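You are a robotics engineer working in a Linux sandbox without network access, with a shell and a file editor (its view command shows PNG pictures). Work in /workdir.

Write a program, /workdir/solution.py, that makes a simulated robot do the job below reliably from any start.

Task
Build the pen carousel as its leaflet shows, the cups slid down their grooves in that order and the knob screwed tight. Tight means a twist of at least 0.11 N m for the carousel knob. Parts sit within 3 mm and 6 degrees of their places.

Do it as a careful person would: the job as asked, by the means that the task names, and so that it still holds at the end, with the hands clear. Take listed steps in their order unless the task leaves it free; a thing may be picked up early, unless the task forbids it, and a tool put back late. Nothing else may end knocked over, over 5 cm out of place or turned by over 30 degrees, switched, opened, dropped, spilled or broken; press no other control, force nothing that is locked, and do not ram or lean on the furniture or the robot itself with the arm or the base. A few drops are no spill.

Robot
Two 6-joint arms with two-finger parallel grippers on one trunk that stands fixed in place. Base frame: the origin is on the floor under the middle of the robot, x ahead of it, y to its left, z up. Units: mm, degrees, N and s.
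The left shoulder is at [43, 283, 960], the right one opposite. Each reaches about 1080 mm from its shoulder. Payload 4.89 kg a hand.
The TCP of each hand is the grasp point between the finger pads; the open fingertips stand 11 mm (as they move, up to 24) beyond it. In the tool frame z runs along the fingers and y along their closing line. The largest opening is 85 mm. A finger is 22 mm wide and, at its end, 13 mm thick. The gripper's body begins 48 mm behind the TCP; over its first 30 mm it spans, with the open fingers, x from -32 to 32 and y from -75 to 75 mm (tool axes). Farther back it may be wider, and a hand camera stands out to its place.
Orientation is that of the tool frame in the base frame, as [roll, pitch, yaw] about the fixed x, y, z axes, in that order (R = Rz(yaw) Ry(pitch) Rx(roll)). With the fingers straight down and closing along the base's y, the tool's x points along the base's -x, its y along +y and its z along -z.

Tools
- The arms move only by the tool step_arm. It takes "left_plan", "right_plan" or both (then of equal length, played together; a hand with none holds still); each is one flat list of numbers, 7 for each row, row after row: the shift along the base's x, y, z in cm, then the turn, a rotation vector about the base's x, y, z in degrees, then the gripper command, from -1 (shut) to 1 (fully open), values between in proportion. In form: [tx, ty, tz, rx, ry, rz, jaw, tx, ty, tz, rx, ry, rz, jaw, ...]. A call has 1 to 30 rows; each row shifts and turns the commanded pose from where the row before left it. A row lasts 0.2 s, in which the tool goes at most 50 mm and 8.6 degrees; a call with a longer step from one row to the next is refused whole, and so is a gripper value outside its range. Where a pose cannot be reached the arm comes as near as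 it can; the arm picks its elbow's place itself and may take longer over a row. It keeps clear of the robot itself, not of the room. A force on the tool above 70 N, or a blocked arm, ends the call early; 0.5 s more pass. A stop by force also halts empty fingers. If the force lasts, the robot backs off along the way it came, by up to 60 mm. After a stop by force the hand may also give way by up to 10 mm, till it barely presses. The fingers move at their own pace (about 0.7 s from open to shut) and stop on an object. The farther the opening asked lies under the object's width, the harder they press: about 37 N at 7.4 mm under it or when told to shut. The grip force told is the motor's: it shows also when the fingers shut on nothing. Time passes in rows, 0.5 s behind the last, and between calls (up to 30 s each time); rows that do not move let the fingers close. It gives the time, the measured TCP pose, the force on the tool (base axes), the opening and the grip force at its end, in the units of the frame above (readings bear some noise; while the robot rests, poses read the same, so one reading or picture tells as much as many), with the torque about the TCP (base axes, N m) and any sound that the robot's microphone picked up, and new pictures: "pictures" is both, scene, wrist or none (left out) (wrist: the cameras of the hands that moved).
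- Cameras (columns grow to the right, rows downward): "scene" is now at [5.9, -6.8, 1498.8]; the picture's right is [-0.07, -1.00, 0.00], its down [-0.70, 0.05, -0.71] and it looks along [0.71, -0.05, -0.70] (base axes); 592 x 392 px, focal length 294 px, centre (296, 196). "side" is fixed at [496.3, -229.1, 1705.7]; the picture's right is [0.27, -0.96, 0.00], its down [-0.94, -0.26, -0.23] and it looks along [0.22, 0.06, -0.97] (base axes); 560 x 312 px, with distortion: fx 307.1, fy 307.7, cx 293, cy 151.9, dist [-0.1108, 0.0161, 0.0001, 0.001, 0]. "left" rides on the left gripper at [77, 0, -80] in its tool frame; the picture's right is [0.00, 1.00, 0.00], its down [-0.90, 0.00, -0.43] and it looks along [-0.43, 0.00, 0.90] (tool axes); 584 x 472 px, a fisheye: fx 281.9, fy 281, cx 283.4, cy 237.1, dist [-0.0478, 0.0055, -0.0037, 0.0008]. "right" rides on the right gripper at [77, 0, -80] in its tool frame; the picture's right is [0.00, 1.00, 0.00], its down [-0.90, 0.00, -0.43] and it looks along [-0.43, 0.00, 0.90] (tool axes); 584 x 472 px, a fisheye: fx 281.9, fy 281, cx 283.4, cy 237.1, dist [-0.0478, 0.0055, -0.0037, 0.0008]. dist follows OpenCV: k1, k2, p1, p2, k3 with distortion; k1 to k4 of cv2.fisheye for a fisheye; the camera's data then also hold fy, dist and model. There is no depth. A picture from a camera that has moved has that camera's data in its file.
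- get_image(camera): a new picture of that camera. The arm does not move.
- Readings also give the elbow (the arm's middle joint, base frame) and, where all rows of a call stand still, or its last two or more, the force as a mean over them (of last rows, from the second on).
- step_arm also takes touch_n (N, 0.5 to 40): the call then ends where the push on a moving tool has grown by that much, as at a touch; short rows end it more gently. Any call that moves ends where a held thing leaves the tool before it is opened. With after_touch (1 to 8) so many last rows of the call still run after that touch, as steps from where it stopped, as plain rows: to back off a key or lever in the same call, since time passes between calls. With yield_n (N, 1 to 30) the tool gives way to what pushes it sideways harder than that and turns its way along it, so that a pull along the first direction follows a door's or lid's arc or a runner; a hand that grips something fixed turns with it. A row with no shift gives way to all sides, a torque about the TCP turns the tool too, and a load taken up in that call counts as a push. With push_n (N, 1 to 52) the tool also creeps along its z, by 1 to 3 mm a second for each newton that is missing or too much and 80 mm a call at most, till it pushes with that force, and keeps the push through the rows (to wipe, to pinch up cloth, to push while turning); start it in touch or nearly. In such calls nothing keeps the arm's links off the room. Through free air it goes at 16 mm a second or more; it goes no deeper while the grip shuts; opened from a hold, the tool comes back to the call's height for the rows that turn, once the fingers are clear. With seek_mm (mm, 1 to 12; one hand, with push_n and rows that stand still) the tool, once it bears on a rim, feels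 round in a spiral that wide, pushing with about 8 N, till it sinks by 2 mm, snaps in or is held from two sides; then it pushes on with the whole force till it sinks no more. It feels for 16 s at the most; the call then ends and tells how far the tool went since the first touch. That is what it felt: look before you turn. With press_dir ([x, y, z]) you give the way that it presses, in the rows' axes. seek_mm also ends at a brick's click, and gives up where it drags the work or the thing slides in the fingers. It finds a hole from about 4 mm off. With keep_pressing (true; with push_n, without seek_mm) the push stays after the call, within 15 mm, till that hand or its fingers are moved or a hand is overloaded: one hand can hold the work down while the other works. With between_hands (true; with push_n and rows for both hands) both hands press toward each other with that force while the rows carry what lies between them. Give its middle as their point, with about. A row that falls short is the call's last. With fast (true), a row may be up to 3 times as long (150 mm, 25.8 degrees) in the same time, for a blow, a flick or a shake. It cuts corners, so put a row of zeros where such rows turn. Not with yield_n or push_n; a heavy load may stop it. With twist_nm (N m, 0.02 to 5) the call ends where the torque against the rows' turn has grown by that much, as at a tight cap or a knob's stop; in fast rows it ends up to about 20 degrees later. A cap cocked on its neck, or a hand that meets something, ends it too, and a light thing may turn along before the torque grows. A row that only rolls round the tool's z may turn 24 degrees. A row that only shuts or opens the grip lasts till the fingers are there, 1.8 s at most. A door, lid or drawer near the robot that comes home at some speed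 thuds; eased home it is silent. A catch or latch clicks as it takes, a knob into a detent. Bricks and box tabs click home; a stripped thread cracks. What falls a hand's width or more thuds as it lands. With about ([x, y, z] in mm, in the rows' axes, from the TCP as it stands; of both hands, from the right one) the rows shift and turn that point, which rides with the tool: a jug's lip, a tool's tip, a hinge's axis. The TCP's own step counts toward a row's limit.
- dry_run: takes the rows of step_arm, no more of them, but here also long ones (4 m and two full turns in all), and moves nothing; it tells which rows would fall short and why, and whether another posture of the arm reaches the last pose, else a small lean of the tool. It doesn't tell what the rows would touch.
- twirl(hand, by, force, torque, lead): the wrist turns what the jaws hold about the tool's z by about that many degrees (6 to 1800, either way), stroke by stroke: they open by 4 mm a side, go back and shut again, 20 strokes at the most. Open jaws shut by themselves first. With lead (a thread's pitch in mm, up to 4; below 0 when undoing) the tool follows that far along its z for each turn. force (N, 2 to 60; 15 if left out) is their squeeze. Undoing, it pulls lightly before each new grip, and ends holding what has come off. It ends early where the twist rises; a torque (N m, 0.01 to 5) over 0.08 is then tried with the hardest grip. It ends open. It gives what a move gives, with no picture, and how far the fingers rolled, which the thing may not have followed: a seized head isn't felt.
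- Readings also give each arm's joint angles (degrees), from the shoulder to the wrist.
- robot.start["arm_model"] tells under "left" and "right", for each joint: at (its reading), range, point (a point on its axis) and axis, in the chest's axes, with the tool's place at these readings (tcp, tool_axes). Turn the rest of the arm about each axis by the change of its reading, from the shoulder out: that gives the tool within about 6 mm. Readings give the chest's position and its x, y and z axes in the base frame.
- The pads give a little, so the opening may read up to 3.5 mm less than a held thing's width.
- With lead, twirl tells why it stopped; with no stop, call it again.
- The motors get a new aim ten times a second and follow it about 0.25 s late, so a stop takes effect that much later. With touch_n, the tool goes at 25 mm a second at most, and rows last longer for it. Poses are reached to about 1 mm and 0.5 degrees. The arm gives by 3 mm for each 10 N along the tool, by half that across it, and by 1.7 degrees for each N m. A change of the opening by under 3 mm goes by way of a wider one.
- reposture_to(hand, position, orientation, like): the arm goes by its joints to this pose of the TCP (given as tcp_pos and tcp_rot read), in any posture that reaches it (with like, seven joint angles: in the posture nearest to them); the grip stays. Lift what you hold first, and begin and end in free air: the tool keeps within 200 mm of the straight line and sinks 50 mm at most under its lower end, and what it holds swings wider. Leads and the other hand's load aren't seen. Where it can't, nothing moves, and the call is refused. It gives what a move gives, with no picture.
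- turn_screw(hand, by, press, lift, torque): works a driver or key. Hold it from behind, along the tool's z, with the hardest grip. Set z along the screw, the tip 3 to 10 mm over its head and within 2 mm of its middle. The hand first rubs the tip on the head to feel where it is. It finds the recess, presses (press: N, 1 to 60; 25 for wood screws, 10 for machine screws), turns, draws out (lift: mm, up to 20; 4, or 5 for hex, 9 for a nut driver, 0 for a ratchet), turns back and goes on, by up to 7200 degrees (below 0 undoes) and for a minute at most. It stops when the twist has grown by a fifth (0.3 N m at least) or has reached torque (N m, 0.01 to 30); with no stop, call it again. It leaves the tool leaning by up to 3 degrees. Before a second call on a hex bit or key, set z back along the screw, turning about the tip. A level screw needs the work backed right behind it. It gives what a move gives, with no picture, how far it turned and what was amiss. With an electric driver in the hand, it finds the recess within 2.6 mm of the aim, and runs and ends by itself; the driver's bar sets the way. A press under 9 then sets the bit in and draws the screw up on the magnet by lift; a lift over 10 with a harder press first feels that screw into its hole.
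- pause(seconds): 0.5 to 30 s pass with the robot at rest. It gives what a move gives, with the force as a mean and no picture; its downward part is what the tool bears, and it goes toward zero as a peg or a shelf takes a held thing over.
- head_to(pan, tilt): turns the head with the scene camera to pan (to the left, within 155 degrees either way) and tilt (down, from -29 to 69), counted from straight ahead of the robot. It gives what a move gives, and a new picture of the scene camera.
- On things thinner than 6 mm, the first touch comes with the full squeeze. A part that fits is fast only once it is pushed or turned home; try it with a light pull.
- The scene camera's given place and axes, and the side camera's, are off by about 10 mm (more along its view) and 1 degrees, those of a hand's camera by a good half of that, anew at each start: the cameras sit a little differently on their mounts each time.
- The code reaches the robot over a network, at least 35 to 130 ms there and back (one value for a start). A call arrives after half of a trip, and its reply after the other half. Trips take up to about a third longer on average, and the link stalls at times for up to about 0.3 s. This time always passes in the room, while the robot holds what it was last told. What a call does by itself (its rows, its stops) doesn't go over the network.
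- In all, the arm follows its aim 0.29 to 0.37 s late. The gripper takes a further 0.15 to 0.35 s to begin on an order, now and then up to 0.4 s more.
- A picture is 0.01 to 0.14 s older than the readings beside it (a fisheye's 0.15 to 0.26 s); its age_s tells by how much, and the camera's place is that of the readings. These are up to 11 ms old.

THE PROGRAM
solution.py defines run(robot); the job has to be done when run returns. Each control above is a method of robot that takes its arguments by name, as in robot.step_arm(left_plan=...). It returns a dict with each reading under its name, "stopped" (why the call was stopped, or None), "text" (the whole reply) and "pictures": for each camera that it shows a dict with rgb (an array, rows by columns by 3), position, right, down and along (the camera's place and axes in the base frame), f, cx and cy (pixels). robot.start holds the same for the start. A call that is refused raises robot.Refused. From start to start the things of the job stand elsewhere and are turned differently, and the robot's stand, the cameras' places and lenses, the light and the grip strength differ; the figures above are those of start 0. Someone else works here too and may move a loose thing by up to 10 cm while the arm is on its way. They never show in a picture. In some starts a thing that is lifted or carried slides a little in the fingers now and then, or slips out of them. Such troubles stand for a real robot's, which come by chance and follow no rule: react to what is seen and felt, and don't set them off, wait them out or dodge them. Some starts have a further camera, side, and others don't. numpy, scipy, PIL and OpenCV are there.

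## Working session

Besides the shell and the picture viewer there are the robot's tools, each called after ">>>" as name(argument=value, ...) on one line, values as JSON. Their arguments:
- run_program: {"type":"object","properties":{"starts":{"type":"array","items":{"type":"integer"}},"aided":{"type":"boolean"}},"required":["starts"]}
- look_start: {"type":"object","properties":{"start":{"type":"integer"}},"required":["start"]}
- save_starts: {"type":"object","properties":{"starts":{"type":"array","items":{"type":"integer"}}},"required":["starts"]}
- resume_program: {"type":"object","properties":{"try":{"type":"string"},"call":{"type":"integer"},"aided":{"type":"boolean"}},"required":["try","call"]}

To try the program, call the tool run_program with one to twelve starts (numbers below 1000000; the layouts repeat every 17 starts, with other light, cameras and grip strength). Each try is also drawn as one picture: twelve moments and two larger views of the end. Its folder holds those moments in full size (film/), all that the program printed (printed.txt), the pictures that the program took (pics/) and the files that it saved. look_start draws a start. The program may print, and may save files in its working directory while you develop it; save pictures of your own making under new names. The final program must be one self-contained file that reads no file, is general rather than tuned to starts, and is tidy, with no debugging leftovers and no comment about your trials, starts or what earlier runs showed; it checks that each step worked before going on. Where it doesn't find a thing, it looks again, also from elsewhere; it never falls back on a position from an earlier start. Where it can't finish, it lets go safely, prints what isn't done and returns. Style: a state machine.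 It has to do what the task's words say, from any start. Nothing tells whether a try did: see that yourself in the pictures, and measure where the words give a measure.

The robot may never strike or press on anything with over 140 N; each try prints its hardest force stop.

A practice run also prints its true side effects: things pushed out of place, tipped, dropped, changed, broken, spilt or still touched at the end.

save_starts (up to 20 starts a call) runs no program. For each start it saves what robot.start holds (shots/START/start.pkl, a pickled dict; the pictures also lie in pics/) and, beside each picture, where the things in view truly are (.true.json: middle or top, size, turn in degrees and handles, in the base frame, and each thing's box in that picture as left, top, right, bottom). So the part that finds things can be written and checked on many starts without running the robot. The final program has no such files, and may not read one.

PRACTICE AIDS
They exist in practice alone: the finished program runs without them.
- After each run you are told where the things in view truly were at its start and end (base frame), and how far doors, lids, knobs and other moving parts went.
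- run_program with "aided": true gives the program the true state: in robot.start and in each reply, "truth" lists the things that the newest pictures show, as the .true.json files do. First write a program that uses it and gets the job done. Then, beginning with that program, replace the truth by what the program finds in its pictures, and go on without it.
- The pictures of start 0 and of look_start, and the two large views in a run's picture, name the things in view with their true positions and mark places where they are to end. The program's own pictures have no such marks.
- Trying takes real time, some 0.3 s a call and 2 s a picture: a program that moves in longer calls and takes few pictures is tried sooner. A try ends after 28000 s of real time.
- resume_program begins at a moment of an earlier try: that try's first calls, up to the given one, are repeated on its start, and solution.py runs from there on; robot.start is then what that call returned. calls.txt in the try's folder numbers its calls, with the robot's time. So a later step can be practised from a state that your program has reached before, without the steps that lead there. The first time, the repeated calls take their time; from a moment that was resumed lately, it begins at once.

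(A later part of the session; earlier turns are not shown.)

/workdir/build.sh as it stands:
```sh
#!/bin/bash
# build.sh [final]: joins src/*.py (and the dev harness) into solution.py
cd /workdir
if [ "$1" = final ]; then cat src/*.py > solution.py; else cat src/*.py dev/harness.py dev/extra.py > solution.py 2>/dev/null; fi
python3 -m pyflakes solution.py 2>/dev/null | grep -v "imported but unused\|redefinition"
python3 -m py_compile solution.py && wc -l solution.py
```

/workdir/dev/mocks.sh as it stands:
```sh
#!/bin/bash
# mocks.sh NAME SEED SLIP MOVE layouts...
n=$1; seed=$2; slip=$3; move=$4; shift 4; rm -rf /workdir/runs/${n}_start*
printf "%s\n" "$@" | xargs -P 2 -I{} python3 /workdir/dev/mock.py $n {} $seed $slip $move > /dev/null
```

```bash
cd /workdir && cat src/g_job.py; cat dev/harness.py
```

```text
# ------------------------------------------------------------------ the job

SURVEY = ((480, 0, 0), (380, -80, 5), (430, 0, 28), (380, 80, 5), (360, 170, -5))    # distance, heading, pitch
PROBES = [(0, 0), (0, 0), (1.3, 0), (0, 1.3), (0, -1.3), (-1.3, 0), (1.5, 1.8), (1.5, -1.8), (-1.5, 1.8), (-1.5, -1.8)]
DOVETAIL_PLAY = 1.5      # a tongue finds its groove best this far outside its final place
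TIGHT = 0.2              # N m
MOST_SLIDE = 11          # mm or degrees, of a part in the fingers
MOST_TROUBLES, MOST_STATES = 20, 300


class Job:
    """The state machine. Each state is a method that returns the next state."""

    def __init__(self, robot):
        self.robot, readings = robot, dict(robot.start)
        self.arms = [Arm(robot, name, readings) for name in ("left", "right")]
        self.arm = self.arms[0]      # the one at work
        self.table = Table()
        self.plan = None
        self.views = []              # of the carousel, while a part is being put on it
        self.load_seen = False       # whether the last look showed the held part
        self.searches = Counter()

    def run(self):
        state, troubles = self.survey, 0
        for _ in range(MOST_STATES):
            try:
                state = state()
            except (Trouble, self.robot.Refused) as trouble:
                print(f"{state.__name__}: {trouble}")
                troubles += 1
                state = self.recover if troubles < MOST_TROUBLES else None
            if state is None:
                break
        self.withdraw()
        for part in self.table.loose:
            print(f"Not done: the {part.name} is not in its place.")
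        if not self.table.loose:
            print("The carousel is built and its knob is tight.")

    # ---- moving and looking

    def travel(self, arm, goal):
        for leg in route(self.table, arm, goal):
            arm.follow(leg)

    def park(self, arm):
        if not arm.parked:
            self.travel(arm, tool_pose([480, 520 * arm.side, 1080], 0))
            arm.parked = True

    def go(self, arm, goal):
        """Brings a hand to a pose, with the other arm out of its way."""
        for other in self.arms:
            if other is not arm:
                self.park(other)
        self.arm, arm.parked = arm, False
        self.travel(arm, goal)

    def look(self):
        view = self.arm.look(self.table.height)
        self.load_seen = self.arm.load is not None and self.arm.measure_load(view)
        return view

    def look_from(self, choices, merit, earlier=(), onward=None):
        self.go(*vantage(self.table, choices, merit, earlier, onward))
        return self.look()

    def look_all_over(self):
        views = []
        for arm in sorted(self.arms, key=lambda arm: arm.parked):
            target = np.array([780, 145 * arm.side - 55, self.table.height + 10])
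            for distance, heading, pitch in SURVEY:
                self.go(arm, arm.drawn_in(arm.viewpoint(target, distance, -arm.side * heading, pitch)))
                views.append(self.look())
        return views

    def wanted(self):
        """The lost parts that are needed now or have not been sought yet."""
        return [part for part in self.table.lost if part in self.table.parts[:2] or not self.searches[part]]

    def holding(self, pose):
        """The tool pose that gives the held part this pose."""
        return pose @ self.arm.load.pose.inverse()

    def held_pose(self):
        return self.arm.tool @ self.arm.load.pose

    def check_load(self):
        slide = (self.arm.load.pose @ self.plan.grip).step_from(Pose())
        if not self.load_seen or np.abs(slide).max() > MOST_SLIDE:
            raise Trouble(f"the {self.plan.part.name} does not sit in the fingers as it did")

    def planner(self, **options):
        if self.table.held:
            self.table.held.body, = self.arm.carried(self.arm.tool)
        return Planner(self.table, self.arms, **options)

    def let_go(self):
        """Opens the hand and draws it up; where the part is then remains to be seen."""
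        arm, part = self.arm, self.table.held
        part.body, part.lost = part.body.at(self.held_pose()), True
        arm.load = self.table.held = None
        arm.set_opening(part.opening)
        arm.rise(max(60, hover(part, arm.tool).p[2] - arm.tool.p[2]))

    # ---- states that find things and decide

    def survey(self):
        self.table.calibrate(self.look_all_over(), [arm.mount for arm in self.arms])
        return self.choose

    def choose(self):
        table = self.table
        if not table.surroundings:
            return self.survey
        if not table.loose:
            return None
        if self.wanted():
            return self.seek
        if not (table.held or table.loose[0].facing_is_known):
            return self.examine
        part, self.plan = self.planner().next_plan()
        if self.plan is None:
            part.lost = part is not table.held
            raise Trouble(f"there is no way to handle the {part.name}")
        return self.carry if table.held else self.approach

    def seek(self):
        """Looks for a lost part: from where the hand is, from round its last place, then everywhere."""
        table, part = self.table, self.wanted()[0]
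        self.searches[part] += 1
        views = [self.look()]
        while part.body and len(views) < 5:
            if self.find(part, views[-3:]):
                return self.choose
            middle = np.r_[part.body.middle[:2], table.height + 30]
            area = middle + np.vstack([radius * circle_points(12) for radius in (30, 70, 110)])
            if table.held:
                above = np.r_[middle[:2], self.arm.tool.p[2] - self.held_pose().p[2] + table.height + POST_TOP + 40]
                choices = [(self.arm, Pose(above + shift, self.arm.tool.R)) for shift in square_of_shifts(150, 50)]
            else:
                choices = [(arm, tool) for arm in self.arms for tool in viewpoints(arm, middle, 360, (0, 15))]
            views.append(self.look_from(choices, lambda view: view.shows(area, table.bodies()).mean(), views))
        if table.held:
            raise Trouble(f"the {part.name} cannot be found with a full hand")
        views = self.look_all_over()
        for lost in table.lost:
            self.find(lost, views)
        if part.lost and self.searches[part] > 3:
            print(f"The {part.name} cannot be found.")
            return None
        return self.choose

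    def find(self, part, views):
        """Tells whether the views show the part in its seat, near its last pose or somewhere else.
        One that has fallen onto the carousel may have turned or shifted it."""
        table, base, last = self.table, self.table.base, part.body
        if part is table.loose[0] and part.name != "knob" and last and (seat := table.seated(part, views)):
            table.mounted(part, seat)
            print(f"The {part.name} is in its place.")
        elif not (last and table.track(part, views)):
            if not table.locate(part, views, tumbled=True):
                return False
            if last and part is not base and not base.lost and base.distance(last.middle) < part.plain.radius:
                table.track(base, views)
        self.searches[part] = 0
        return True

    def examine(self):
        """Looks at the next cup from a new side to learn where its tongue is."""
        table, part = self.table, self.table.loose[0]
        tongues = [Body(tongue_shape(part.colour), part.body.pose @ facing) for facing in facings(part.colour)]
        chances = np.exp(part.votes - part.votes[0])

        def merit(view):
            slant = np.linalg.norm(np.cross(unit(part.body.middle - view.camera.p), part.body.pose.R[:, 2]))
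            shown = [len(view.outline(tongue, table.bodies())[0]) for tongue in tongues]
            return ramp(slant, 0.2, 0.6) * ramp(slant, 1.2, 0.8) * chances @ shown

        choices = [(arm, tool) for arm in self.arms for distance in (240, 320)
                   for tool in viewpoints(arm, part.body.middle, distance, (0, 20))]
        part.close_views.append(self.look_from(choices, merit, part.close_views))
        table.track(part, part.close_views[-1:])
        return self.choose

    # ---- states that move a part

    def approach(self):
        table, plan, part = self.table, self.plan, self.plan.part
        planned = part.body.pose
        self.go(plan.arm, hover(part, planned @ plan.grip))
        self.arm.set_opening(part.opening)
        view = self.look()
        table.review(view)
        if not table.track(part, [view]):
            print(f"The {part.name} is not where it was.")
            return self.choose
        if np.abs(part.body.pose.step_from(planned)).max() > 5 or (plan.mounts and not part.facing_is_known):
            return self.choose
        return self.take

    def take(self):
        arm, part = self.arm, self.plan.part
        tool = part.body.pose @ self.plan.grip
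        part.lost = True
        if arm.move(tool, stride=8, touch_n=5):
            if arm.tool.p[2] > tool.p[2] + 3:
                raise Trouble(f"the fingers met something above the {part.name}")
            tool = tool.shifted((arm.tool.p[2] + 1 - tool.p[2]) * UP)
        arm.settle(tool)
        arm.set_opening(0)
        if not -4.5 < arm.width - part.width < (8 if part.is_cup else 3):
            raise Trouble(f"the fingers did not close on the {part.name}")
        arm.load = part.body.at(arm.tool.inverse() @ part.body.pose)
        self.table.held, part.lost = part, False
        if self.table.is_on_post(part):
            return self.screw
        arm.rise(8, stride=2)
        return self.carry

    def carry(self):
        """Takes the part over its goal; on the way to the carousel it looks where that stands now."""
        table, plan, base = self.table, self.plan, self.table.base
        if not plan.mounts:
            self.go(self.arm, self.holding(plan.goal.shifted(25 * UP)))
            return self.set_down
        gate, lifts = self.gate(), (10 - plan.part.entry, 0, 45)
        choices = [(self.arm, gate.shifted(shift + lift * UP)) for shift in square_of_shifts(135, 45) for lift in lifts]

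        def merit(view):
            points = view.outline(base.body, table.bodies(base))[0]
            points = points[points[:, 2] > table.height + (FOOT_TOP + 20) * (len(table.built) > 1)]
            return (np.linalg.norm(points - view.camera.p, axis=1) ** -0.5).sum()

        self.views = [self.look_from(choices, merit, onward=gate)]
        self.check_load()
        return self.mate if self.follow_base() else self.choose

    def follow_base(self):
        """Measures the carousel anew and moves the goal with it; tells whether the plan still holds."""
        base = self.table.base
        before, goal = base.body.pose, self.plan.goal
        if not self.table.track(base, self.views):
            print("The carousel is not where it was.")
            return False
        self.plan.goal = base.body.pose @ before.inverse() @ goal
        return np.abs(self.plan.goal.step_from(goal)).max() < 10

    def at_entry(self, height, offset=(0, 0)):
        """The tool pose that holds the part that high over where it meets its mate."""
        goal, part = self.plan.goal, self.plan.part
        place = goal.world([offset[0] + DOVETAIL_PLAY * part.is_cup, offset[1], part.entry - part.seat.p[2]])
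        return self.holding(Pose(place + height * UP, goal.upright))

    def gate(self):
        """Where the way through the air ends: over the post or, clear of the neighbours, before the groove."""
        return self.at_entry(20, (16 * self.plan.part.is_cup, 0))

    def depth(self):
        return self.at_entry(0).p[2] - self.arm.tool.p[2]

    def mate(self):
        """Lines the part up and feels for the post or the groove, from beside if need be."""
        arm, part = self.arm, self.plan.part
        needed = 1.5 if part.name == "knob" else 3.5
        self.go(arm, self.gate())
        for offset in PROBES:
            arm.move(self.at_entry(8), stride=10)
            self.views[1:] = [self.look()]
            self.check_load()
            if not self.follow_base():
                arm.rise(20)
                return self.choose
            arm.settle(self.at_entry(4, offset))
            for _ in range(3):
                arm.move(arm.aim.shifted((self.depth() - 7) * UP), stride=0.6, touch_n=2.5)
                if self.depth() > -2:
                    break
            if self.depth() > needed:
                return self.screw if part.name == "knob" else self.slide
            arm.rise(self.depth() + 8, stride=5)
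        raise Trouble(f"the {part.name} does not go on")

    def slide(self):
        """Slides the part down to its seat, or as far as the hand has room, and lets it go."""
        table, arm, part = self.table, self.arm, self.plan.part
        tool = self.holding(Pose(self.plan.goal.p, self.plan.goal.upright))
        if not part.is_cup:
            tool = Pose([*arm.aim.p[:2], tool.p[2]], arm.aim.R)
        end = tool.shifted(-2 * UP)
        while end.p[2] < arm.tool.p[2] and table.room(Stance(arm, end, part.opening)) < LEAST_ROOM - 1:
            end = end.shifted(2 * UP)
        for _ in range(4):
            if not arm.move(end, stride=4, touch_n=8) or arm.tool.p[2] < end.p[2] + 4:
                break
            give = np.clip(0.15 * arm.force, -1, 1) * [1, 1, 0]
            arm.move(arm.aim.shifted(give + 2 * UP))
            end = end.shifted(give)
        self.let_go()
        return self.choose

    def set_down(self):
        arm, goal = self.arm, self.plan.goal
        self.look()
        if not arm.move(self.holding(goal.shifted(10 * UP)), stride=5, touch_n=5):
            arm.move(self.holding(goal.shifted(-3 * UP)), stride=1, touch_n=4)
        if self.load_seen and self.held_pose().p[2] > goal.p[2] + 6:
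            raise Trouble("something is in the way on the table")
        self.let_go()
        return self.choose

    def twirl(self, angle, **options):
        """Turns the knob on its thread; tells whether it resisted with the torque asked for."""
        arm, knob = self.arm, self.table.loose[0]
        arm.load = self.table.held = None
        arm.opening, knob.lost = knob.opening, True
        lead = float(np.sign(angle) * THREAD_PITCH)
        return "torque asked for" in arm.call("twirl", hand=arm.name, by=angle, lead=lead, **options)

    def centre_on_knob(self):
        """Measures the knob and centres the open hand on it; gives its height over its seat."""
        table, arm, knob = self.table, self.arm, self.table.loose[0]
        if not table.track(knob, [self.look()], spread=ON_POST):
            raise Trouble("the knob is not seen on the post")
        grip = knob.body.pose.p + (knob.grip + fingertip(knob.width) - knob.depth) * UP
        arm.settle(tool_pose(grip, direction(arm.tool.R[:, 1]) - 90))
        return knob.body.pose.p[2] - table.height - KNOB_SEAT

    def screw(self):
        """Turns the knob down its thread, two turns at a time, until it is tight."""
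        table, knob = self.table, self.table.loose[0]
        knob.body = knob.body.at(Pose(self.held_pose().p))
        for _ in range(7):
            resists = self.twirl(720, force=15, torque=TIGHT)
            gap = self.centre_on_knob()
            if resists and gap < THREAD_LENGTH / 2:
                table.mounted(knob, table.seats(knob)[0])
                return self.choose
            if resists:
                break
        print(f"The knob does not get tight, {gap:.0f} mm above its seat.")
        return self.unscrew

    def unscrew(self):
        """Takes the knob off the post again, to be put on afresh."""
        table, arm, knob = self.table, self.arm, self.table.loose[0]
        for _ in range(7):
            self.twirl(-720, force=30)
            if arm.width < knob.width + 3:
                arm.opening = 0
                grasp = Pose([0, 0, knob.grip + fingertip(knob.width) - knob.depth], FINGERS_DOWN)
                arm.load, table.held, knob.lost = knob.body.at(grasp), knob, False
                raise Trouble("the knob had to be taken off again")
            self.centre_on_knob()
        raise Trouble("the knob does not come off")

    # ---- states for when something has gone wrong

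    def recover(self):
        """Draws the hand up. A part that is still in it is set down, to be taken afresh."""
        table, arm, part = self.table, self.arm, self.table.held
        if part and arm.width < part.width - 6:
            self.let_go()
        elif part and part is not table.base:
            failed = [] if self.plan.mounts else [part.body.at(self.plan.goal)]
            plan = self.planner(reserved=failed).setting_down_plan(part, table.base.body.pose.p)
            if plan is None:
                raise Trouble(f"there is no place to set the {part.name} down")
            self.plan = plan
            return self.carry
        elif not part:
            arm.set_opening(max(arm.opening, min(arm.width + SPREAD, WIDE_OPEN)))
            arm.rise(max(1, table.height + SAFE_HEIGHT - arm.tool.p[2]))
        return self.choose

    def lower(self):
        """Lowers the held part until it rests on something."""
        self.arm.move(self.arm.aim.shifted((self.table.height - 3 - self.held_pose().p[2]) * UP), stride=5, touch_n=4)

    def withdraw(self):
        """Sets down what the hand still holds and takes the hands clear."""
        for step in [self.lower, self.let_go] * bool(self.table.held) + [partial(self.park, arm) for arm in self.arms]:
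            try:
                step()
            except (Trouble, self.robot.Refused) as trouble:
                print(f"While taking the hands clear: {trouble}")


def run(robot):
    Job(robot).run()


# ---- development harness (not part of the final program)
import pickle, time, io, traceback, builtins, functools
np.set_printoptions(precision=2, suppress=True, linewidth=220)
LOG = open('trace.txt', 'w')
def print(*a):
    builtins.print(*a, file=LOG); LOG.flush()
TRUE_NAMES = {'foot': 'carousel foot', 'ring': 'bearing ring', 'turntable': 'carousel turntable', 'knob': 'carousel knob',
              **{c + ' cup': c + ' pen cup' for c in CUP_HEIGHTS}}
class Recorder:
    def __init__(s, robot):
        s.robot, s.start, s.Refused = robot, robot.start, robot.Refused
        s.file = open('log.pkl', 'wb'); s.truth = {}; s.n = 0; s.t = 0; s.dump('start', {}, robot.start)
    def dump(s, name, kw, reply):
        if name in ('get_image', 'start'):
            for t in reply.get('truth') or []: s.truth[t['name']] = dict(t, n=s.n)
        r = dict(reply); s.t = r.get('time', s.t)
        if r.get('pictures'):
            r['pictures'] = {k: dict(p, rgb=cv2.imencode('.png', p['rgb'])[1].tobytes()) for k, p in r['pictures'].items()}
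        pickle.dump((name, kw, r), s.file); s.file.flush()
    def __getattr__(s, name):
        def call(**kw):
            reply = getattr(s.robot, name)(**kw); s.n += 1; s.dump(name, kw, reply)
            if s.t > 1700: raise SystemError('too long')
            if 'left the tool' in (reply.get('stopped') or ''): REC['watch'] = REC['job'].table.held and REC['job'].table.held.name
            if name == 'get_image' and REC.get('watch'):
                t = s.truth.get(TRUE_NAMES[REC['watch']])
                if t and t['n'] == s.n: print('   LANDED', REC.pop('watch'), t['centre'], 'tilt', t['tilt'], 'from axis %.0f' % np.hypot(*(t['centre'] - REC['job'].table.base.body.pose.p)[:2]), 'call', s.n)
            for key in ('heard', 'out of reach', 'fingers rolled'):
                if key in reply['text']: print('   #', s.n, [l[:150] for l in reply['text'].split('\n') if key in l])
            if name == 'step_arm' and 'touch_n' in kw or name == 'twirl':
                h = kw.get('hand') or ('left' if 'left_plan' in kw else 'right'); j = REC['job']
                print('   #', s.n, name, kw.get('touch_n', ''), 'STOP' if reply['stopped'] else '', reply[h + '_tcp_pos'], 'F', reply[h + '_wrist_force'], 'M', reply[h + '_moment'],
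                      'depth %.1f' % (j.table.height + j.plan.part.entry - (Pose(reply[h + '_tcp_pos'], j.arm.tool.R) @ j.arm.load.pose).p[2]) if j.arm.load else '')
            return reply
        return call
REC = {}
def truth_of(part):
    name = part.name
    if name == 'foot' and len(REC['job'].table.built) > 1: name = 'turntable'
    t = REC['r'].truth.get(TRUE_NAMES[name])
    return t if t and t['n'] >= REC['r'].n - 1 else None
def versus(part, pose):
    t = truth_of(part)
    if not t: return ''
    own = {'foot': POST_TOP / 2, 'ring': 4.5, 'turntable': 56, 'knob': 12.7}
    if part.is_cup: c = pose.world([-3, 0, CUP_HEIGHTS[part.colour] / 2])
    elif part.name == 'foot' and len(REC['job'].table.built) > 1: c = pose.world([0, 0, 56 + 24.7])
    else: c = pose.world([0, 0, own[part.name]])
    y = wrap(direction(pose.R[:, 0]) - t['yaw'])
    if not part.is_cup: y = (y + 45) % 90 - 45 if part.period else 0
    return 'ERR %s yaw %.1f tilt %.1f/%s' % ((c - t['centre']).round(1), y, pose.tilt, t['tilt'])
def wrap_method(cls, name, after):
    f = getattr(cls, name)
    @functools.wraps(f)
    def g(*a, **k):
        out = f(*a, **k); after(out, *a, **k); return out
    setattr(cls, name, g)
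def state_logger(name):
    f = getattr(Job, name)
    @functools.wraps(f)
    def g(s):
        t0 = time.process_time()
        if name != 'choose': print('[%d t=%.0f] %s' % (REC['r'].n, REC['r'].t, name), s.arm.name, s.plan.part.name if s.plan and name not in ('seek', 'examine') else [p.name for p in s.table.lost])
        out = f(s)
        if name in ('choose', 'recover') and out and out.__name__ in ('approach', 'carry'):
            p = s.plan; a = p.part.body.pose @ p.grip; b = p.goal @ p.grip
            print('   plan %s %s mounts=%s cost %.0f lean %.0f->%.0f roll %.0f->%.0f from' % (p.arm.name, p.part.name, p.mounts, p.cost, lean(a), lean(b), p.arm.posture(a)[1], p.arm.posture(b)[1]), p.part.body.pose.p.round(), 'to', p.goal.p.round(), 'cpu %.1f' % (time.process_time() - t0))
        return out
    setattr(Job, name, g)
for _n in 'survey choose seek examine approach take carry mate slide set_down screw recover inspect unscrew'.split():
    if hasattr(Job, _n): state_logger(_n)
_es, _cs = edge_support, colour_support
REC['support'] = np.zeros(2)
def edge_support(*a, **k):
    REC['support'] = np.array([_es(*a, **k), -1]); return REC['support'][0]
def colour_support(*a, **k):
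    REC['support'][1] = _cs(*a, **k); return REC['support'][1]
wrap_method(Table, 'track', lambda out, s, part, *a, **k: print('   track', part.name, out, REC['support'], part.body.pose.p, versus(part, part.body.pose), part.votes.round(1) if part.is_cup else ''))
wrap_method(Table, 'locate', lambda out, s, part, *a, **k: print('   locate', part.name, out, *((part.body.pose.p, 'tilt %.0f' % part.body.pose.tilt, versus(part, part.body.pose), part.votes.round(1) if part.is_cup else '') if out else ())))
wrap_method(Table, 'calibrate', lambda out, s, v, m: print('   table', s.height, [x.pose.p for x in m]))
_fit = fit
def fit(bodies, views, priors, *a, **k):
    _fit(bodies, views, priors, *a, **k); REC['step'] = bodies[0].pose.step_from(priors[bodies[0]].pose)
wrap_method(Table, 'seated', lambda out, s, part, v: print('   seated', part.name, out is not None, REC['support'], REC['step']))
wrap_method(Arm, 'measure_load', lambda out, s, v: print('   load', out, REC['support'], 'at', s.load.pose.p, 'step', REC['step'], 'w', s.width, versus(REC['job'].table.held, v.pose @ s.load.pose)))
def run(robot):
    robot = REC['r'] = Recorder(robot); job = REC['job'] = Job(robot)
    try: job.run()
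    except Exception: print(traceback.format_exc())
    print('END t=%.0f calls %d cpu %.0f' % (robot.t, robot.n, time.process_time()))
    builtins.print('built', len(job.table.built), 't', robot.t)
import copy
class Dumper(pickle.Pickler):
    def persistent_id(s, o): return o.__name__ if isinstance(o, type) and o in (Table, Part, Body, Shape, Solid, Pose, Arm, Mount) else None
_next_plan = Planner.next_plan
def next_plan(s):
    out = _next_plan(s); table, arms = s.table, s.arms
    if out[1] is None or not out[1].mounts:
        bare = [copy.copy(a) for a in arms]
        for a in bare: a.robot = None; a.lens = dict(a.lens, rgb=a.lens['rgb'][..., :0]); a.readings = {k: v for k, v in a.readings.items() if k != 'pictures'}
        keep = [(p, p.close_views) for p in table.parts + table.built]
        for p, _ in keep: p.close_views = []
        try:
            with open('plan_%d.pkl' % REC['r'].n, 'wb') as f: Dumper(f).dump((table, bare))
        except Exception as e: print('no dump', e)
        for p, v in keep: p.close_views = v
    return out
Planner.next_plan = next_plan
wrap_method(Job, 'look_from', lambda out, s, *a, **k: s.arm.load and print('   vantage load at', s.held_pose().p.round(), 'goal', s.plan.goal.p.round(), 'from', s.plan.part.body.pose.p.round()))
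```

```bash
cd /workdir && cp dev/extra.py dev/extra_drop2.py && : > dev/extra.py && ./build.sh && time dev/mocks.sh m24 1 0.001 0.3 1 3 && for d in runs/m24_start*; do echo $d; grep -c . $d/trace.txt; grep -E "locate knob|END|Not done|built|Traceback" $d/trace.txt; done
```

```text
1995 solution.py
runs/m24_start18
183
   locate knob True [695.1  157.75 729.62] tilt 0 ERR [ 0.1 -0.3 -0.3] yaw 0.0 tilt 0.1/0 
   locate knob True [738.39 112.75 730.06] tilt 0 ERR [0.2 0.  0.2] yaw 0.0 tilt 0.0/0 
The carousel is built and its knob is tight.
END t=606 calls 291 cpu 138
runs/m24_start20
172
   locate knob True [849.84 -26.95 729.76] tilt 0 ERR [-0.2  0.1 -0.1] yaw 0.0 tilt 0.1/0 
   locate knob True [776.08  -8.3  729.42] tilt 0 ERR [ 0.7 -0.5 -0.5] yaw 0.0 tilt 0.0/0 
The carousel is built and its knob is tight.
END t=590 calls 278 cpu 144
real	2m28.553s
user	4m30.574s
sys	0m11.638s
```

>>> run_program(starts=[118,119,120,121,122,123,124,125,126], aided=false)

```text
start 118: the program ran to its end; ended at 708 s after 301 calls; force stops 0; side effects: none; picture: runs/024_start118/film.png
truly, at the start (base frame, mm): carousel foot middle [749.0, -197.0, 805.0], turned -95.0 degrees; bearing ring middle [922.0, -201.0, 734.0], turned 134.0 degrees; carousel turntable middle [846.0, 67.0, 786.0], turned 3.0 degrees; red pen cup middle [781.0, -416.0, 780.0], turned 122.0 degrees; yellow pen cup middle [912.0, -308.0, 774.0], turned -6.0 degrees; teal pen cup middle [670.0, 2.0, 768.0], turned 81.0 degrees; blue pen cup middle [692.0, -325.0, 762.0], turned -59.0 degrees; carousel knob middle [695.0, 115.0, 743.0], turned 147.0 degrees; teal washi tape roll middle [720.0, 200.0, 742.0], turned -90.0 degrees; yellow washi tape roll middle [830.0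, 205.0, 737.0], turned -90.0 degrees; tape stand middle [760.0, 330.0, 761.0], turned -90.0 degrees; pink washi tape roll middle [910.0, 290.0, 737.0], turned -90.0 degrees
truly, at the end (base frame, mm): carousel foot middle [749.0, -197.0, 805.0], turned -97.0 degrees; bearing ring middle [749.0, -197.0, 750.0], turned 133.0 degrees; carousel turntable middle [749.0, -197.0, 811.0], turned -1.0 degrees; red pen cup middle [750.0, -149.0, 810.0], turned 89.0 degrees; yellow pen cup middle [701.0, -196.0, 804.0], turned 179.0 degrees; teal pen cup middle [749.0, -246.0, 798.0], turned -91.0 degrees; blue pen cup middle [798.0, -198.0, 792.0], turned 0.0 degrees; carousel knob middle [749.0, -197.0, 881.0], turned -115.0 degrees; tape spindle middle [780.0, 470.0, 783.0], turned -90.0 degrees
built 7 t 707.5

start 119: the program ran to its end; ended at 688 s after 313 calls; force stops 0; side effects: none; picture: runs/024_start119/film.png
truly, at the start (base frame, mm): carousel foot middle [734.0, -96.0, 805.0], turned -98.0 degrees; bearing ring middle [623.0, 72.0, 734.0], turned -10.0 degrees; carousel turntable middle [804.0, 123.0, 786.0], turned -73.0 degrees; red pen cup middle [725.0, -291.0, 780.0], turned -96.0 degrees; yellow pen cup middle [849.0, -241.0, 774.0], turned 151.0 degrees; teal pen cup middle [904.0, -85.0, 768.0], turned 76.0 degrees; blue pen cup middle [639.0, -237.0, 762.0], turned -132.0 degrees; carousel knob middle [654.0, 199.0, 743.0], turned 172.0 degrees; teal washi tape roll middle [670.0, 300.0, 742.0], turned -90.0 degrees; yellow washi tape roll middle [780.0, 305.0, 737.0], turned -90.0 degrees; tape stand middle [710.0, 430.0, 761.0], turned -90.0 degrees; pink washi tape roll middle [860.0, 390.0, 737.0], turned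 -90.0 degrees
truly, at the end (base frame, mm): carousel foot middle [734.0, -96.0, 805.0], turned -98.0 degrees; bearing ring middle [734.0, -96.0, 750.0], turned -17.0 degrees; carousel turntable middle [734.0, -96.0, 811.0], turned -93.0 degrees; red pen cup middle [732.0, -144.0, 810.0], turned -92.0 degrees; yellow pen cup middle [782.0, -98.0, 804.0], turned -3.0 degrees; teal pen cup middle [736.0, -47.0, 798.0], turned 88.0 degrees; blue pen cup middle [685.0, -94.0, 792.0], turned 178.0 degrees; carousel knob middle [734.0, -96.0, 881.0], turned -83.0 degrees; tape spindle middle [730.0, 570.0, 783.0], turned -90.0 degrees; tape stand middle [710.0, 430.0, 761.0], turned -90.0 degrees; teal washi tape roll middle [670.0, 300.0, 742.0], turned -90.0 degrees
built 7 t 688.2

start 120: the program ran to its end; ended at 737 s after 319 calls; force stops 0; side effects: none; picture: runs/024_start120/film.png
truly, at the start (base frame, mm): carousel foot middle [753.0, -27.0, 805.0], turned -94.0 degrees; bearing ring middle [617.0, -29.0, 734.0], turned 50.0 degrees; carousel turntable middle [833.0, 172.0, 786.0], turned -89.0 degrees; red pen cup middle [661.0, -270.0, 780.0], turned 118.0 degrees; yellow pen cup middle [639.0, -179.0, 774.0], turned 109.0 degrees; teal pen cup middle [804.0, -166.0, 768.0], turned 174.0 degrees; blue pen cup middle [892.0, -335.0, 762.0], turned -179.0 degrees; carousel knob middle [695.0, 158.0, 743.0], turned -102.0 degrees; teal washi tape roll middle [670.0, 300.0, 742.0], turned -90.0 degrees; yellow washi tape roll middle [780.0, 305.0, 737.0], turned -90.0 degrees; tape stand middle [710.0, 430.0, 761.0], turned -90.0 degrees; pink washi tape roll middle [860.0, 390.0, 737.0], turned -90.0 degrees; tape spindle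 middle [730.0, 570.0, 783.0], turned -90.0 degrees; blue washi tape roll middle [860.0, 475.0, 740.0], turned -90.0 degrees
truly, at the end (base frame, mm): carousel foot middle [753.0, -27.0, 805.0], turned -94.0 degrees; bearing ring middle [753.0, -26.0, 750.0], turned 32.0 degrees; carousel turntable middle [753.0, -27.0, 811.0], turned -106.0 degrees; red pen cup middle [766.0, 19.0, 810.0], turned 74.0 degrees; yellow pen cup middle [707.0, -14.0, 804.0], turned 164.0 degrees; teal pen cup middle [740.0, -74.0, 798.0], turned -106.0 degrees; blue pen cup middle [799.0, -41.0, 792.0], turned -16.0 degrees; carousel knob middle [753.0, -27.0, 881.0], turned 7.0 degrees; tape spindle middle [730.0, 570.0, 783.0], turned -90.0 degrees; tape stand middle [710.0, 430.0, 761.0], turned -90.0 degrees; teal washi tape roll middle [670.0, 300.0, 742.0], turned -90.0 degrees
built 7 t 736.9

start 121: the program ran to its end; ended at 727 s after 326 calls; force stops 0; side effects: none; picture: runs/024_start121/film.png
truly, at the start (base frame, mm): carousel foot middle [757.0, -63.0, 805.0], turned -87.0 degrees; bearing ring middle [768.0, -205.0, 734.0], turned -56.0 degrees; carousel turntable middle [821.0, 136.0, 786.0], turned -72.0 degrees; red pen cup middle [669.0, -271.0, 780.0], turned 169.0 degrees; yellow pen cup middle [644.0, -190.0, 774.0], turned -94.0 degrees; teal pen cup middle [910.0, -135.0, 768.0], turned -108.0 degrees; blue pen cup middle [834.0, -301.0, 762.0], turned 10.0 degrees; carousel knob middle [682.0, 63.0, 743.0], turned 87.0 degrees; teal washi tape roll middle [670.0, 300.0, 742.0], turned -90.0 degrees; yellow washi tape roll middle [780.0, 305.0, 737.0], turned -90.0 degrees; tape stand middle [710.0, 430.0, 761.0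], turned -90.0 degrees; pink washi tape roll middle [860.0, 390.0, 737.0], turned -90.0 degrees
truly, at the end (base frame, mm): carousel foot middle [757.0, -63.0, 805.0], turned -87.0 degrees; bearing ring middle [757.0, -63.0, 750.0], turned -33.0 degrees; carousel turntable middle [757.0, -63.0, 811.0], turned -94.0 degrees; red pen cup middle [708.0, -60.0, 810.0], turned 176.0 degrees; yellow pen cup middle [753.0, -111.0, 804.0], turned -94.0 degrees; teal pen cup middle [805.0, -67.0, 798.0], turned -4.0 degrees; blue pen cup middle [761.0, -14.0, 792.0], turned 86.0 degrees; carousel knob middle [757.0, -63.0, 881.0], turned -113.0 degrees; tape spindle middle [730.0, 570.0, 783.0], turned -90.0 degrees; tape stand middle [710.0, 430.0, 761.0], turned -90.0 degrees; teal washi tape roll middle [670.0, 300.0, 742.0], turned -90.0 degrees
built 7 t 726.9

start 122: the program ran to its end; ended at 670 s after 308 calls; force stops 0; side effects: none; picture: runs/024_start122/film.png
truly, at the start (base frame, mm): carousel foot middle [730.0, -60.0, 805.0], turned -90.0 degrees; bearing ring middle [650.0, 61.0, 734.0], turned -102.0 degrees; carousel turntable middle [794.0, 136.0, 786.0], turned -87.0 degrees; red pen cup middle [745.0, -306.0, 780.0], turned 29.0 degrees; yellow pen cup middle [736.0, -196.0, 774.0], turned -98.0 degrees; teal pen cup middle [848.0, -152.0, 768.0], turned -11.0 degrees; blue pen cup middle [647.0, -297.0, 762.0], turned -112.0 degrees; carousel knob middle [850.0, -27.0, 743.0], turned -13.0 degrees; teal washi tape roll middle [670.0, 300.0, 742.0], turned -90.0 degrees; yellow washi tape roll middle [780.0, 305.0, 737.0], turned -90.0 degrees; tape stand middle [710.0, 430.0, 761.0], turned -90.0 degrees
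truly, at the end (base frame, mm): carousel foot middle [730.0, -60.0, 805.0], turned -90.0 degrees; bearing ring middle [730.0, -61.0, 750.0], turned -96.0 degrees; carousel turntable middle [730.0, -60.0, 811.0], turned -107.0 degrees; red pen cup middle [744.0, -14.0, 810.0], turned 74.0 degrees; yellow pen cup middle [685.0, -46.0, 804.0], turned 163.0 degrees; teal pen cup middle [716.0, -106.0, 798.0], turned -107.0 degrees; blue pen cup middle [776.0, -75.0, 792.0], turned -17.0 degrees; carousel knob middle [730.0, -60.0, 881.0], turned -12.0 degrees; tape spindle middle [730.0, 570.0, 783.0], turned -90.0 degrees; tape stand middle [710.0, 430.0, 761.0], turned -90.0 degrees; teal washi tape roll middle [670.0, 300.0, 742.0], turned -90.0 degrees
built 7 t 669.8

start 123: the program ran to its end; ended at 626 s after 272 calls; force stops 0; side effects: none; picture: runs/024_start123/film.png
truly, at the start (base frame, mm): carousel foot middle [709.0, -62.0, 805.0], turned -86.0 degrees; bearing ring middle [892.0, -99.0, 734.0], turned 97.0 degrees; carousel turntable middle [751.0, 125.0, 786.0], turned -95.0 degrees; red pen cup middle [665.0, -233.0, 780.0], turned 69.0 degrees; yellow pen cup middle [764.0, -247.0, 774.0], turned -77.0 degrees; teal pen cup middle [834.0, -352.0, 768.0], turned 75.0 degrees; blue pen cup middle [856.0, -186.0, 762.0], turned 7.0 degrees; carousel knob middle [878.0, 86.0, 743.0], turned 51.0 degrees; teal washi tape roll middle [670.0, 300.0, 742.0], turned -90.0 degrees; yellow washi tape roll middle [780.0, 305.0, 737.0], turned -90.0 degrees; tape stand middle [710.0, 430.0, 761.0], turned -90.0 degrees
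truly, at the end (base frame, mm): carousel foot middle [709.0, -62.0, 805.0], turned -86.0 degrees; bearing ring middle [709.0, -62.0, 750.0], turned 59.0 degrees; carousel turntable middle [709.0, -62.0, 811.0], turned -118.0 degrees; red pen cup middle [732.0, -19.0, 810.0], turned 62.0 degrees; yellow pen cup middle [667.0, -39.0, 804.0], turned 152.0 degrees; teal pen cup middle [686.0, -104.0, 798.0], turned -118.0 degrees; blue pen cup middle [752.0, -85.0, 792.0], turned -29.0 degrees; carousel knob middle [709.0, -62.0, 881.0], turned 48.0 degrees; tape spindle middle [730.0, 570.0, 783.0], turned -90.0 degrees; tape stand middle [710.0, 430.0, 761.0], turned -90.0 degrees; teal washi tape roll middle [670.0, 300.0, 742.0], turned -90.0 degrees
built 7 t 625.6

start 124: the program ran to its end; ended at 756 s after 326 calls; force stops 0; side effects: none; picture: runs/024_start124/film.png
truly, at the start (base frame, mm): carousel foot middle [765.0, -78.0, 805.0], turned -105.0 degrees; bearing ring middle [619.0, 23.0, 734.0], turned 37.0 degrees; carousel turntable middle [782.0, 121.0, 786.0], turned -98.0 degrees; red pen cup middle [791.0, -388.0, 780.0], turned 141.0 degrees; yellow pen cup middle [898.0, -248.0, 774.0], turned 34.0 degrees; teal pen cup middle [790.0, -264.0, 768.0], turned -155.0 degrees; blue pen cup middle [683.0, -212.0, 762.0], turned 177.0 degrees; carousel knob middle [593.0, 218.0, 743.0], turned 59.0 degrees; teal washi tape roll middle [670.0, 300.0, 742.0], turned -90.0 degrees; yellow washi tape roll middle [780.0, 305.0, 737.0], turned -90.0 degrees
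truly, at the end (base frame, mm): carousel foot middle [765.0, -78.0, 805.0], turned -105.0 degrees; bearing ring middle [765.0, -78.0, 750.0], turned 42.0 degrees; carousel turntable middle [766.0, -78.0, 811.0], turned -120.0 degrees; red pen cup middle [790.0, -36.0, 810.0], turned 62.0 degrees; yellow pen cup middle [724.0, -54.0, 804.0], turned 151.0 degrees; teal pen cup middle [741.0, -120.0, 798.0], turned -120.0 degrees; blue pen cup middle [808.0, -102.0, 792.0], turned -29.0 degrees; carousel knob middle [765.0, -78.0, 881.0], turned 131.0 degrees; tape spindle middle [730.0, 570.0, 783.0], turned -90.0 degrees; tape stand middle [710.0, 430.0, 761.0], turned -90.0 degrees; teal washi tape roll middle [670.0, 300.0, 742.0], turned -90.0 degrees
built 7 t 755.6

start 125: the program ran to its end; ended at 766 s after 347 calls; force stops 0; side effects: none; picture: runs/024_start125/film.png
truly, at the start (base frame, mm): carousel foot middle [842.0, -115.0, 805.0], turned -90.0 degrees; bearing ring middle [726.0, 42.0, 734.0], turned 86.0 degrees; carousel turntable middle [918.0, 68.0, 786.0], turned -85.0 degrees; red pen cup middle [791.0, -374.0, 780.0], turned 133.0 degrees; yellow pen cup middle [712.0, -117.0, 774.0], turned -172.0 degrees; teal pen cup middle [895.0, -256.0, 768.0], turned -159.0 degrees; blue pen cup middle [800.0, -253.0, 762.0], turned -111.0 degrees; carousel knob middle [797.0, 118.0, 743.0], turned 96.0 degrees; teal washi tape roll middle [770.0, 250.0, 742.0], turned -90.0 degrees
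truly, at the end (base frame, mm): carousel foot middle [827.0, -144.0, 805.0], turned -91.0 degrees; bearing ring middle [827.0, -144.0, 750.0], turned 72.0 degrees; carousel turntable middle [827.0, -143.0, 811.0], turned -74.0 degrees; red pen cup middle [813.0, -97.0, 810.0], turned 106.0 degrees; yellow pen cup middle [780.0, -156.0, 804.0], turned -164.0 degrees; teal pen cup middle [840.0, -190.0, 798.0], turned -74.0 degrees; blue pen cup middle [873.0, -130.0, 792.0], turned 16.0 degrees; carousel knob middle [827.0, -144.0, 881.0], turned -145.0 degrees
built 7 t 765.7

start 126: the program ran to its end; ended at 675 s after 286 calls; force stops 0; side effects: none; picture: runs/024_start126/film.png
truly, at the start (base frame, mm): carousel foot middle [742.0, -74.0, 805.0], turned -91.0 degrees; bearing ring middle [849.0, -10.0, 734.0], turned 91.0 degrees; carousel turntable middle [795.0, 143.0, 786.0], turned 64.0 degrees; red pen cup middle [823.0, -341.0, 780.0], turned -112.0 degrees; yellow pen cup middle [718.0, -216.0, 774.0], turned -9.0 degrees; teal pen cup middle [889.0, -159.0, 768.0], turned 133.0 degrees; blue pen cup middle [612.0, -5.0, 762.0], turned 83.0 degrees; carousel knob middle [641.0, 213.0, 743.0], turned -39.0 degrees; teal washi tape roll middle [670.0, 300.0, 742.0], turned -90.0 degrees; yellow washi tape roll middle [780.0, 305.0, 737.0], turned -90.0 degrees; tape stand middle [710.0, 430.0, 761.0], turned -90.0 degrees; carousel leaflet middle [1086.0, -123.0, 863.0], turned -89.0 degrees
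truly, at the end (base frame, mm): carousel foot middle [742.0, -74.0, 805.0], turned -92.0 degrees; bearing ring middle [742.0, -74.0, 750.0], turned 85.0 degrees; carousel turntable middle [742.0, -74.0, 811.0], turned 43.0 degrees; red pen cup middle [775.0, -109.0, 810.0], turned -47.0 degrees; yellow pen cup middle [777.0, -41.0, 804.0], turned 43.0 degrees; teal pen cup middle [709.0, -39.0, 798.0], turned 133.0 degrees; blue pen cup middle [707.0, -106.0, 792.0], turned -137.0 degrees; carousel knob middle [742.0, -74.0, 881.0], turned 33.0 degrees; tape spindle middle [730.0, 570.0, 783.0], turned -90.0 degrees; tape stand middle [710.0, 430.0, 761.0], turned -90.0 degrees; teal washi tape roll middle [670.0, 300.0, 742.0], turned -90.0 degrees
built 7 t 674.9
```

```bash
cd /workdir && python3 dev/judge.py 024 | grep -v vantage | cut -c1-220 | head -90; cat dev/judge.py
```

```text
== 024_start118 END t=708 calls 
   44 The ring is not where it was.
   49 plan right ring mounts=True cost 50 lean 12->12 roll 5->8 from [ 958. -126.  730.] to [ 749. -198.  746.] cpu 0.7
   77 seated ring False [0.74 0.16] [-0.42 -0.26  0.48 -0.01 -0.07 -0.  ]
   77 plan right turntable mounts=True cost 55 lean 12->12 roll 41->55 from [847.  67. 730.] to [ 749. -197.  755.] cpu 3.1
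   148 plan right yellow cup mounts=False cost 25 lean 0->0 roll 86->-88 from [ 914. -309.  730.] to [ 909. -308.  730.] cpu 1.6
   223 plan right blue cup mounts=True cost 39 lean 12->12 roll -52->-6 from [ 693. -328.  730.] to [ 801. -197.  761.] cpu 0.1
   probes ring:7.1 turn:7.3 red:6.3 yell:6.4 teal:6.4 blue:6.2 knob:2.2 examine 3
== 024_start119 END t=688 calls 
   173 plan right teal cup mounts=False cost 40 lean 12->12 roll 65->89 from [905. -81. 729.] to [ 852. -233.  730.] cpu 1.4
   probes ring:6.6 turn:7.0 red:6.2 yell:6.2 teal:8.7 blue:6.0 knob:0.7,2.4 examine 1
== 024_start120 END t=737 calls 
   44 The ring is not where it was.
   49 plan right ring mounts=True cost 42 lean 8->1 roll -108->-111 from [632. -78. 729.] to [753. -27. 745.] cpu 1.6
   235 carry: stopped in row 18 (right hand): the held thing left the tool; the commanded pose is now the measured one
   probes ring:6.8 turn:6.7 red:6.6 yell:6.0 teal:4.4 blue:5.7 knob:2.1 examine 7
== 024_start121 END t=727 calls 
   100 plan right red cup mounts=False cost 24 lean 0->0 roll 78->86 from [ 665. -270.  729.] to [ 717. -284.  729.] cpu 2.7
   248 seated blue cup False [0.78 0.56] [-0.06 -0.46 -2.52 -1.08  0.26  0.45]
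   248 plan right blue cup mounts=True cost 36 lean 12->8 roll 61->62 from [759. -17. 759.] to [760. -12. 760.] cpu 0.2
   probes ring:6.8 turn:7.3 red:6.2 yell:6.7 teal:6.0 blue:6.3 blue:4.7 knob:2.6 examine 2
== 024_start122 END t=670 calls 
   0 plan right knob mounts=False cost 33 lean 0->0 roll 117->127 from [850. -27. 730.] to [ 648. -200.  730.] cpu 9.9
   probes ring:7.4 turn:2.3,8.0 red:7.4 yell:5.9 teal:6.3 blue:-0.4,5.7 knob:6.5 examine 0
== 024_start123 END t=626 calls 
   probes ring:7.9 turn:7.8 red:7.1 yell:5.5 teal:6.1 blue:5.5 knob:5.1 examine 2
== 024_start124 END t=756 calls 
   144 carry: stopped in row 4 (right hand): the held thing left the tool; the commanded pose is now the measured one
   216 The blue cup is not where it was.
   236 carry: the blue cup does not sit in the fingers as it did
   243 plan right blue cup mounts=False cost 5 lean 1->0 roll 143->145 from [ 689. -200.  820.] to [ 663. -225.  730.] cpu 0.3
   probes ring:7.4 turn:7.2 red:6.1 yell:5.5 teal:6.8 blue:5.9 knob:2.7 examine 3
== 024_start125 END t=766 calls 
   0 plan right foot mounts=False cost 21 lean 0->0 roll 47->49 from [ 842. -115.  730.] to [ 828. -140.  730.] cpu 1.3
   56 set_down: something is in the way on the table
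   59 plan right foot mounts=False cost 1 lean 0->0 roll 49->49 from [ 827. -140.  739.] to [ 828. -140.  730.] cpu 0.4
   97 plan right turntable mounts=True cost 89 lean 22->22 roll 13->36 from [918.  68. 730.] to [ 827. -144.  754.] cpu 1.1
   268 seated blue cup False [0.8  0.59] [-0.26 -0.24 -2.88  0.06  1.55 -0.94]
   268 plan right blue cup mounts=True cost 40 lean 1->4 roll 6->5 from [ 872. -129.  761.] to [ 876. -130.  760.] cpu 0.1
   probes ring:7.6 turn:7.3 red:6.6 yell:-0.4,6.2 teal:5.5 blue:5.2 blue:5.4 knob:1.6 examine 3
== 024_start126 END t=675 calls 
   205 plan left blue cup mounts=True cost 49 lean 12->12 roll 106->-103 from [612.  -2. 730.] to [ 706. -109.  760.] cpu 0.2
   probes ring:7.8 turn:6.5 red:7.0 yell:6.3 teal:4.0 blue:5.7 knob:2.0 examine 4
"""judge.py RUN: summary of each try of a run from its trace (and, if aided, the last truth)."""
import sys, glob, re
for d in sorted(glob.glob(f'/workdir/runs/{sys.argv[1]}_start*'), key=lambda d:int(d.split('start')[1])):
    L=open(d+'/trace.txt').read().split('\n')
    print('==',d.split('/')[-1],*[l[:16] for l in L if l.startswith(('END','RESULT'))])
    n=0; last=''
    for l in L:
        if l.startswith('['): n=l.split()[0][1:]
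        if not l or l.startswith(('[','END','   track','   locate','   load','   table','The carousel is built')) or 'is in its place' in l and 'not' not in l: continue
        if 'step_arm' in l or 'twirl' in l or 'rolled' in l or 'seated' in l and 'True' in l: continue
        if 'plan' in l and 'mounts=True' in l and 'lean 0->0' in l: continue
        if 'plan' in l and 'mounts=True' in l and sys.argv[1][0]=='f' and float(l.split('lean ')[1].split('->')[0])<30: continue
        if 'RESULT ok' in l: continue
        if 'seated' in l and float(l.split('[')[1].split()[0])<0.4: continue
        if l[:30]==last[:30] or 'Not done' in l and 'Not done' in last: continue
        last=l; print('  ',n,l.strip()[:130])
    probes=[]
    for l in L:
        if '] mate' in l: probes.append([l.split()[4][:4]])
        elif 'step_arm 2.5' in l: probes[-1].append(l.split('depth ')[1])
    if not sys.argv[1].startswith('f'): print('   probes',' '.join(p[0]+':'+','.join(p[1:]) for p in probes),'examine',sum('] examine' in l for l in L))
```

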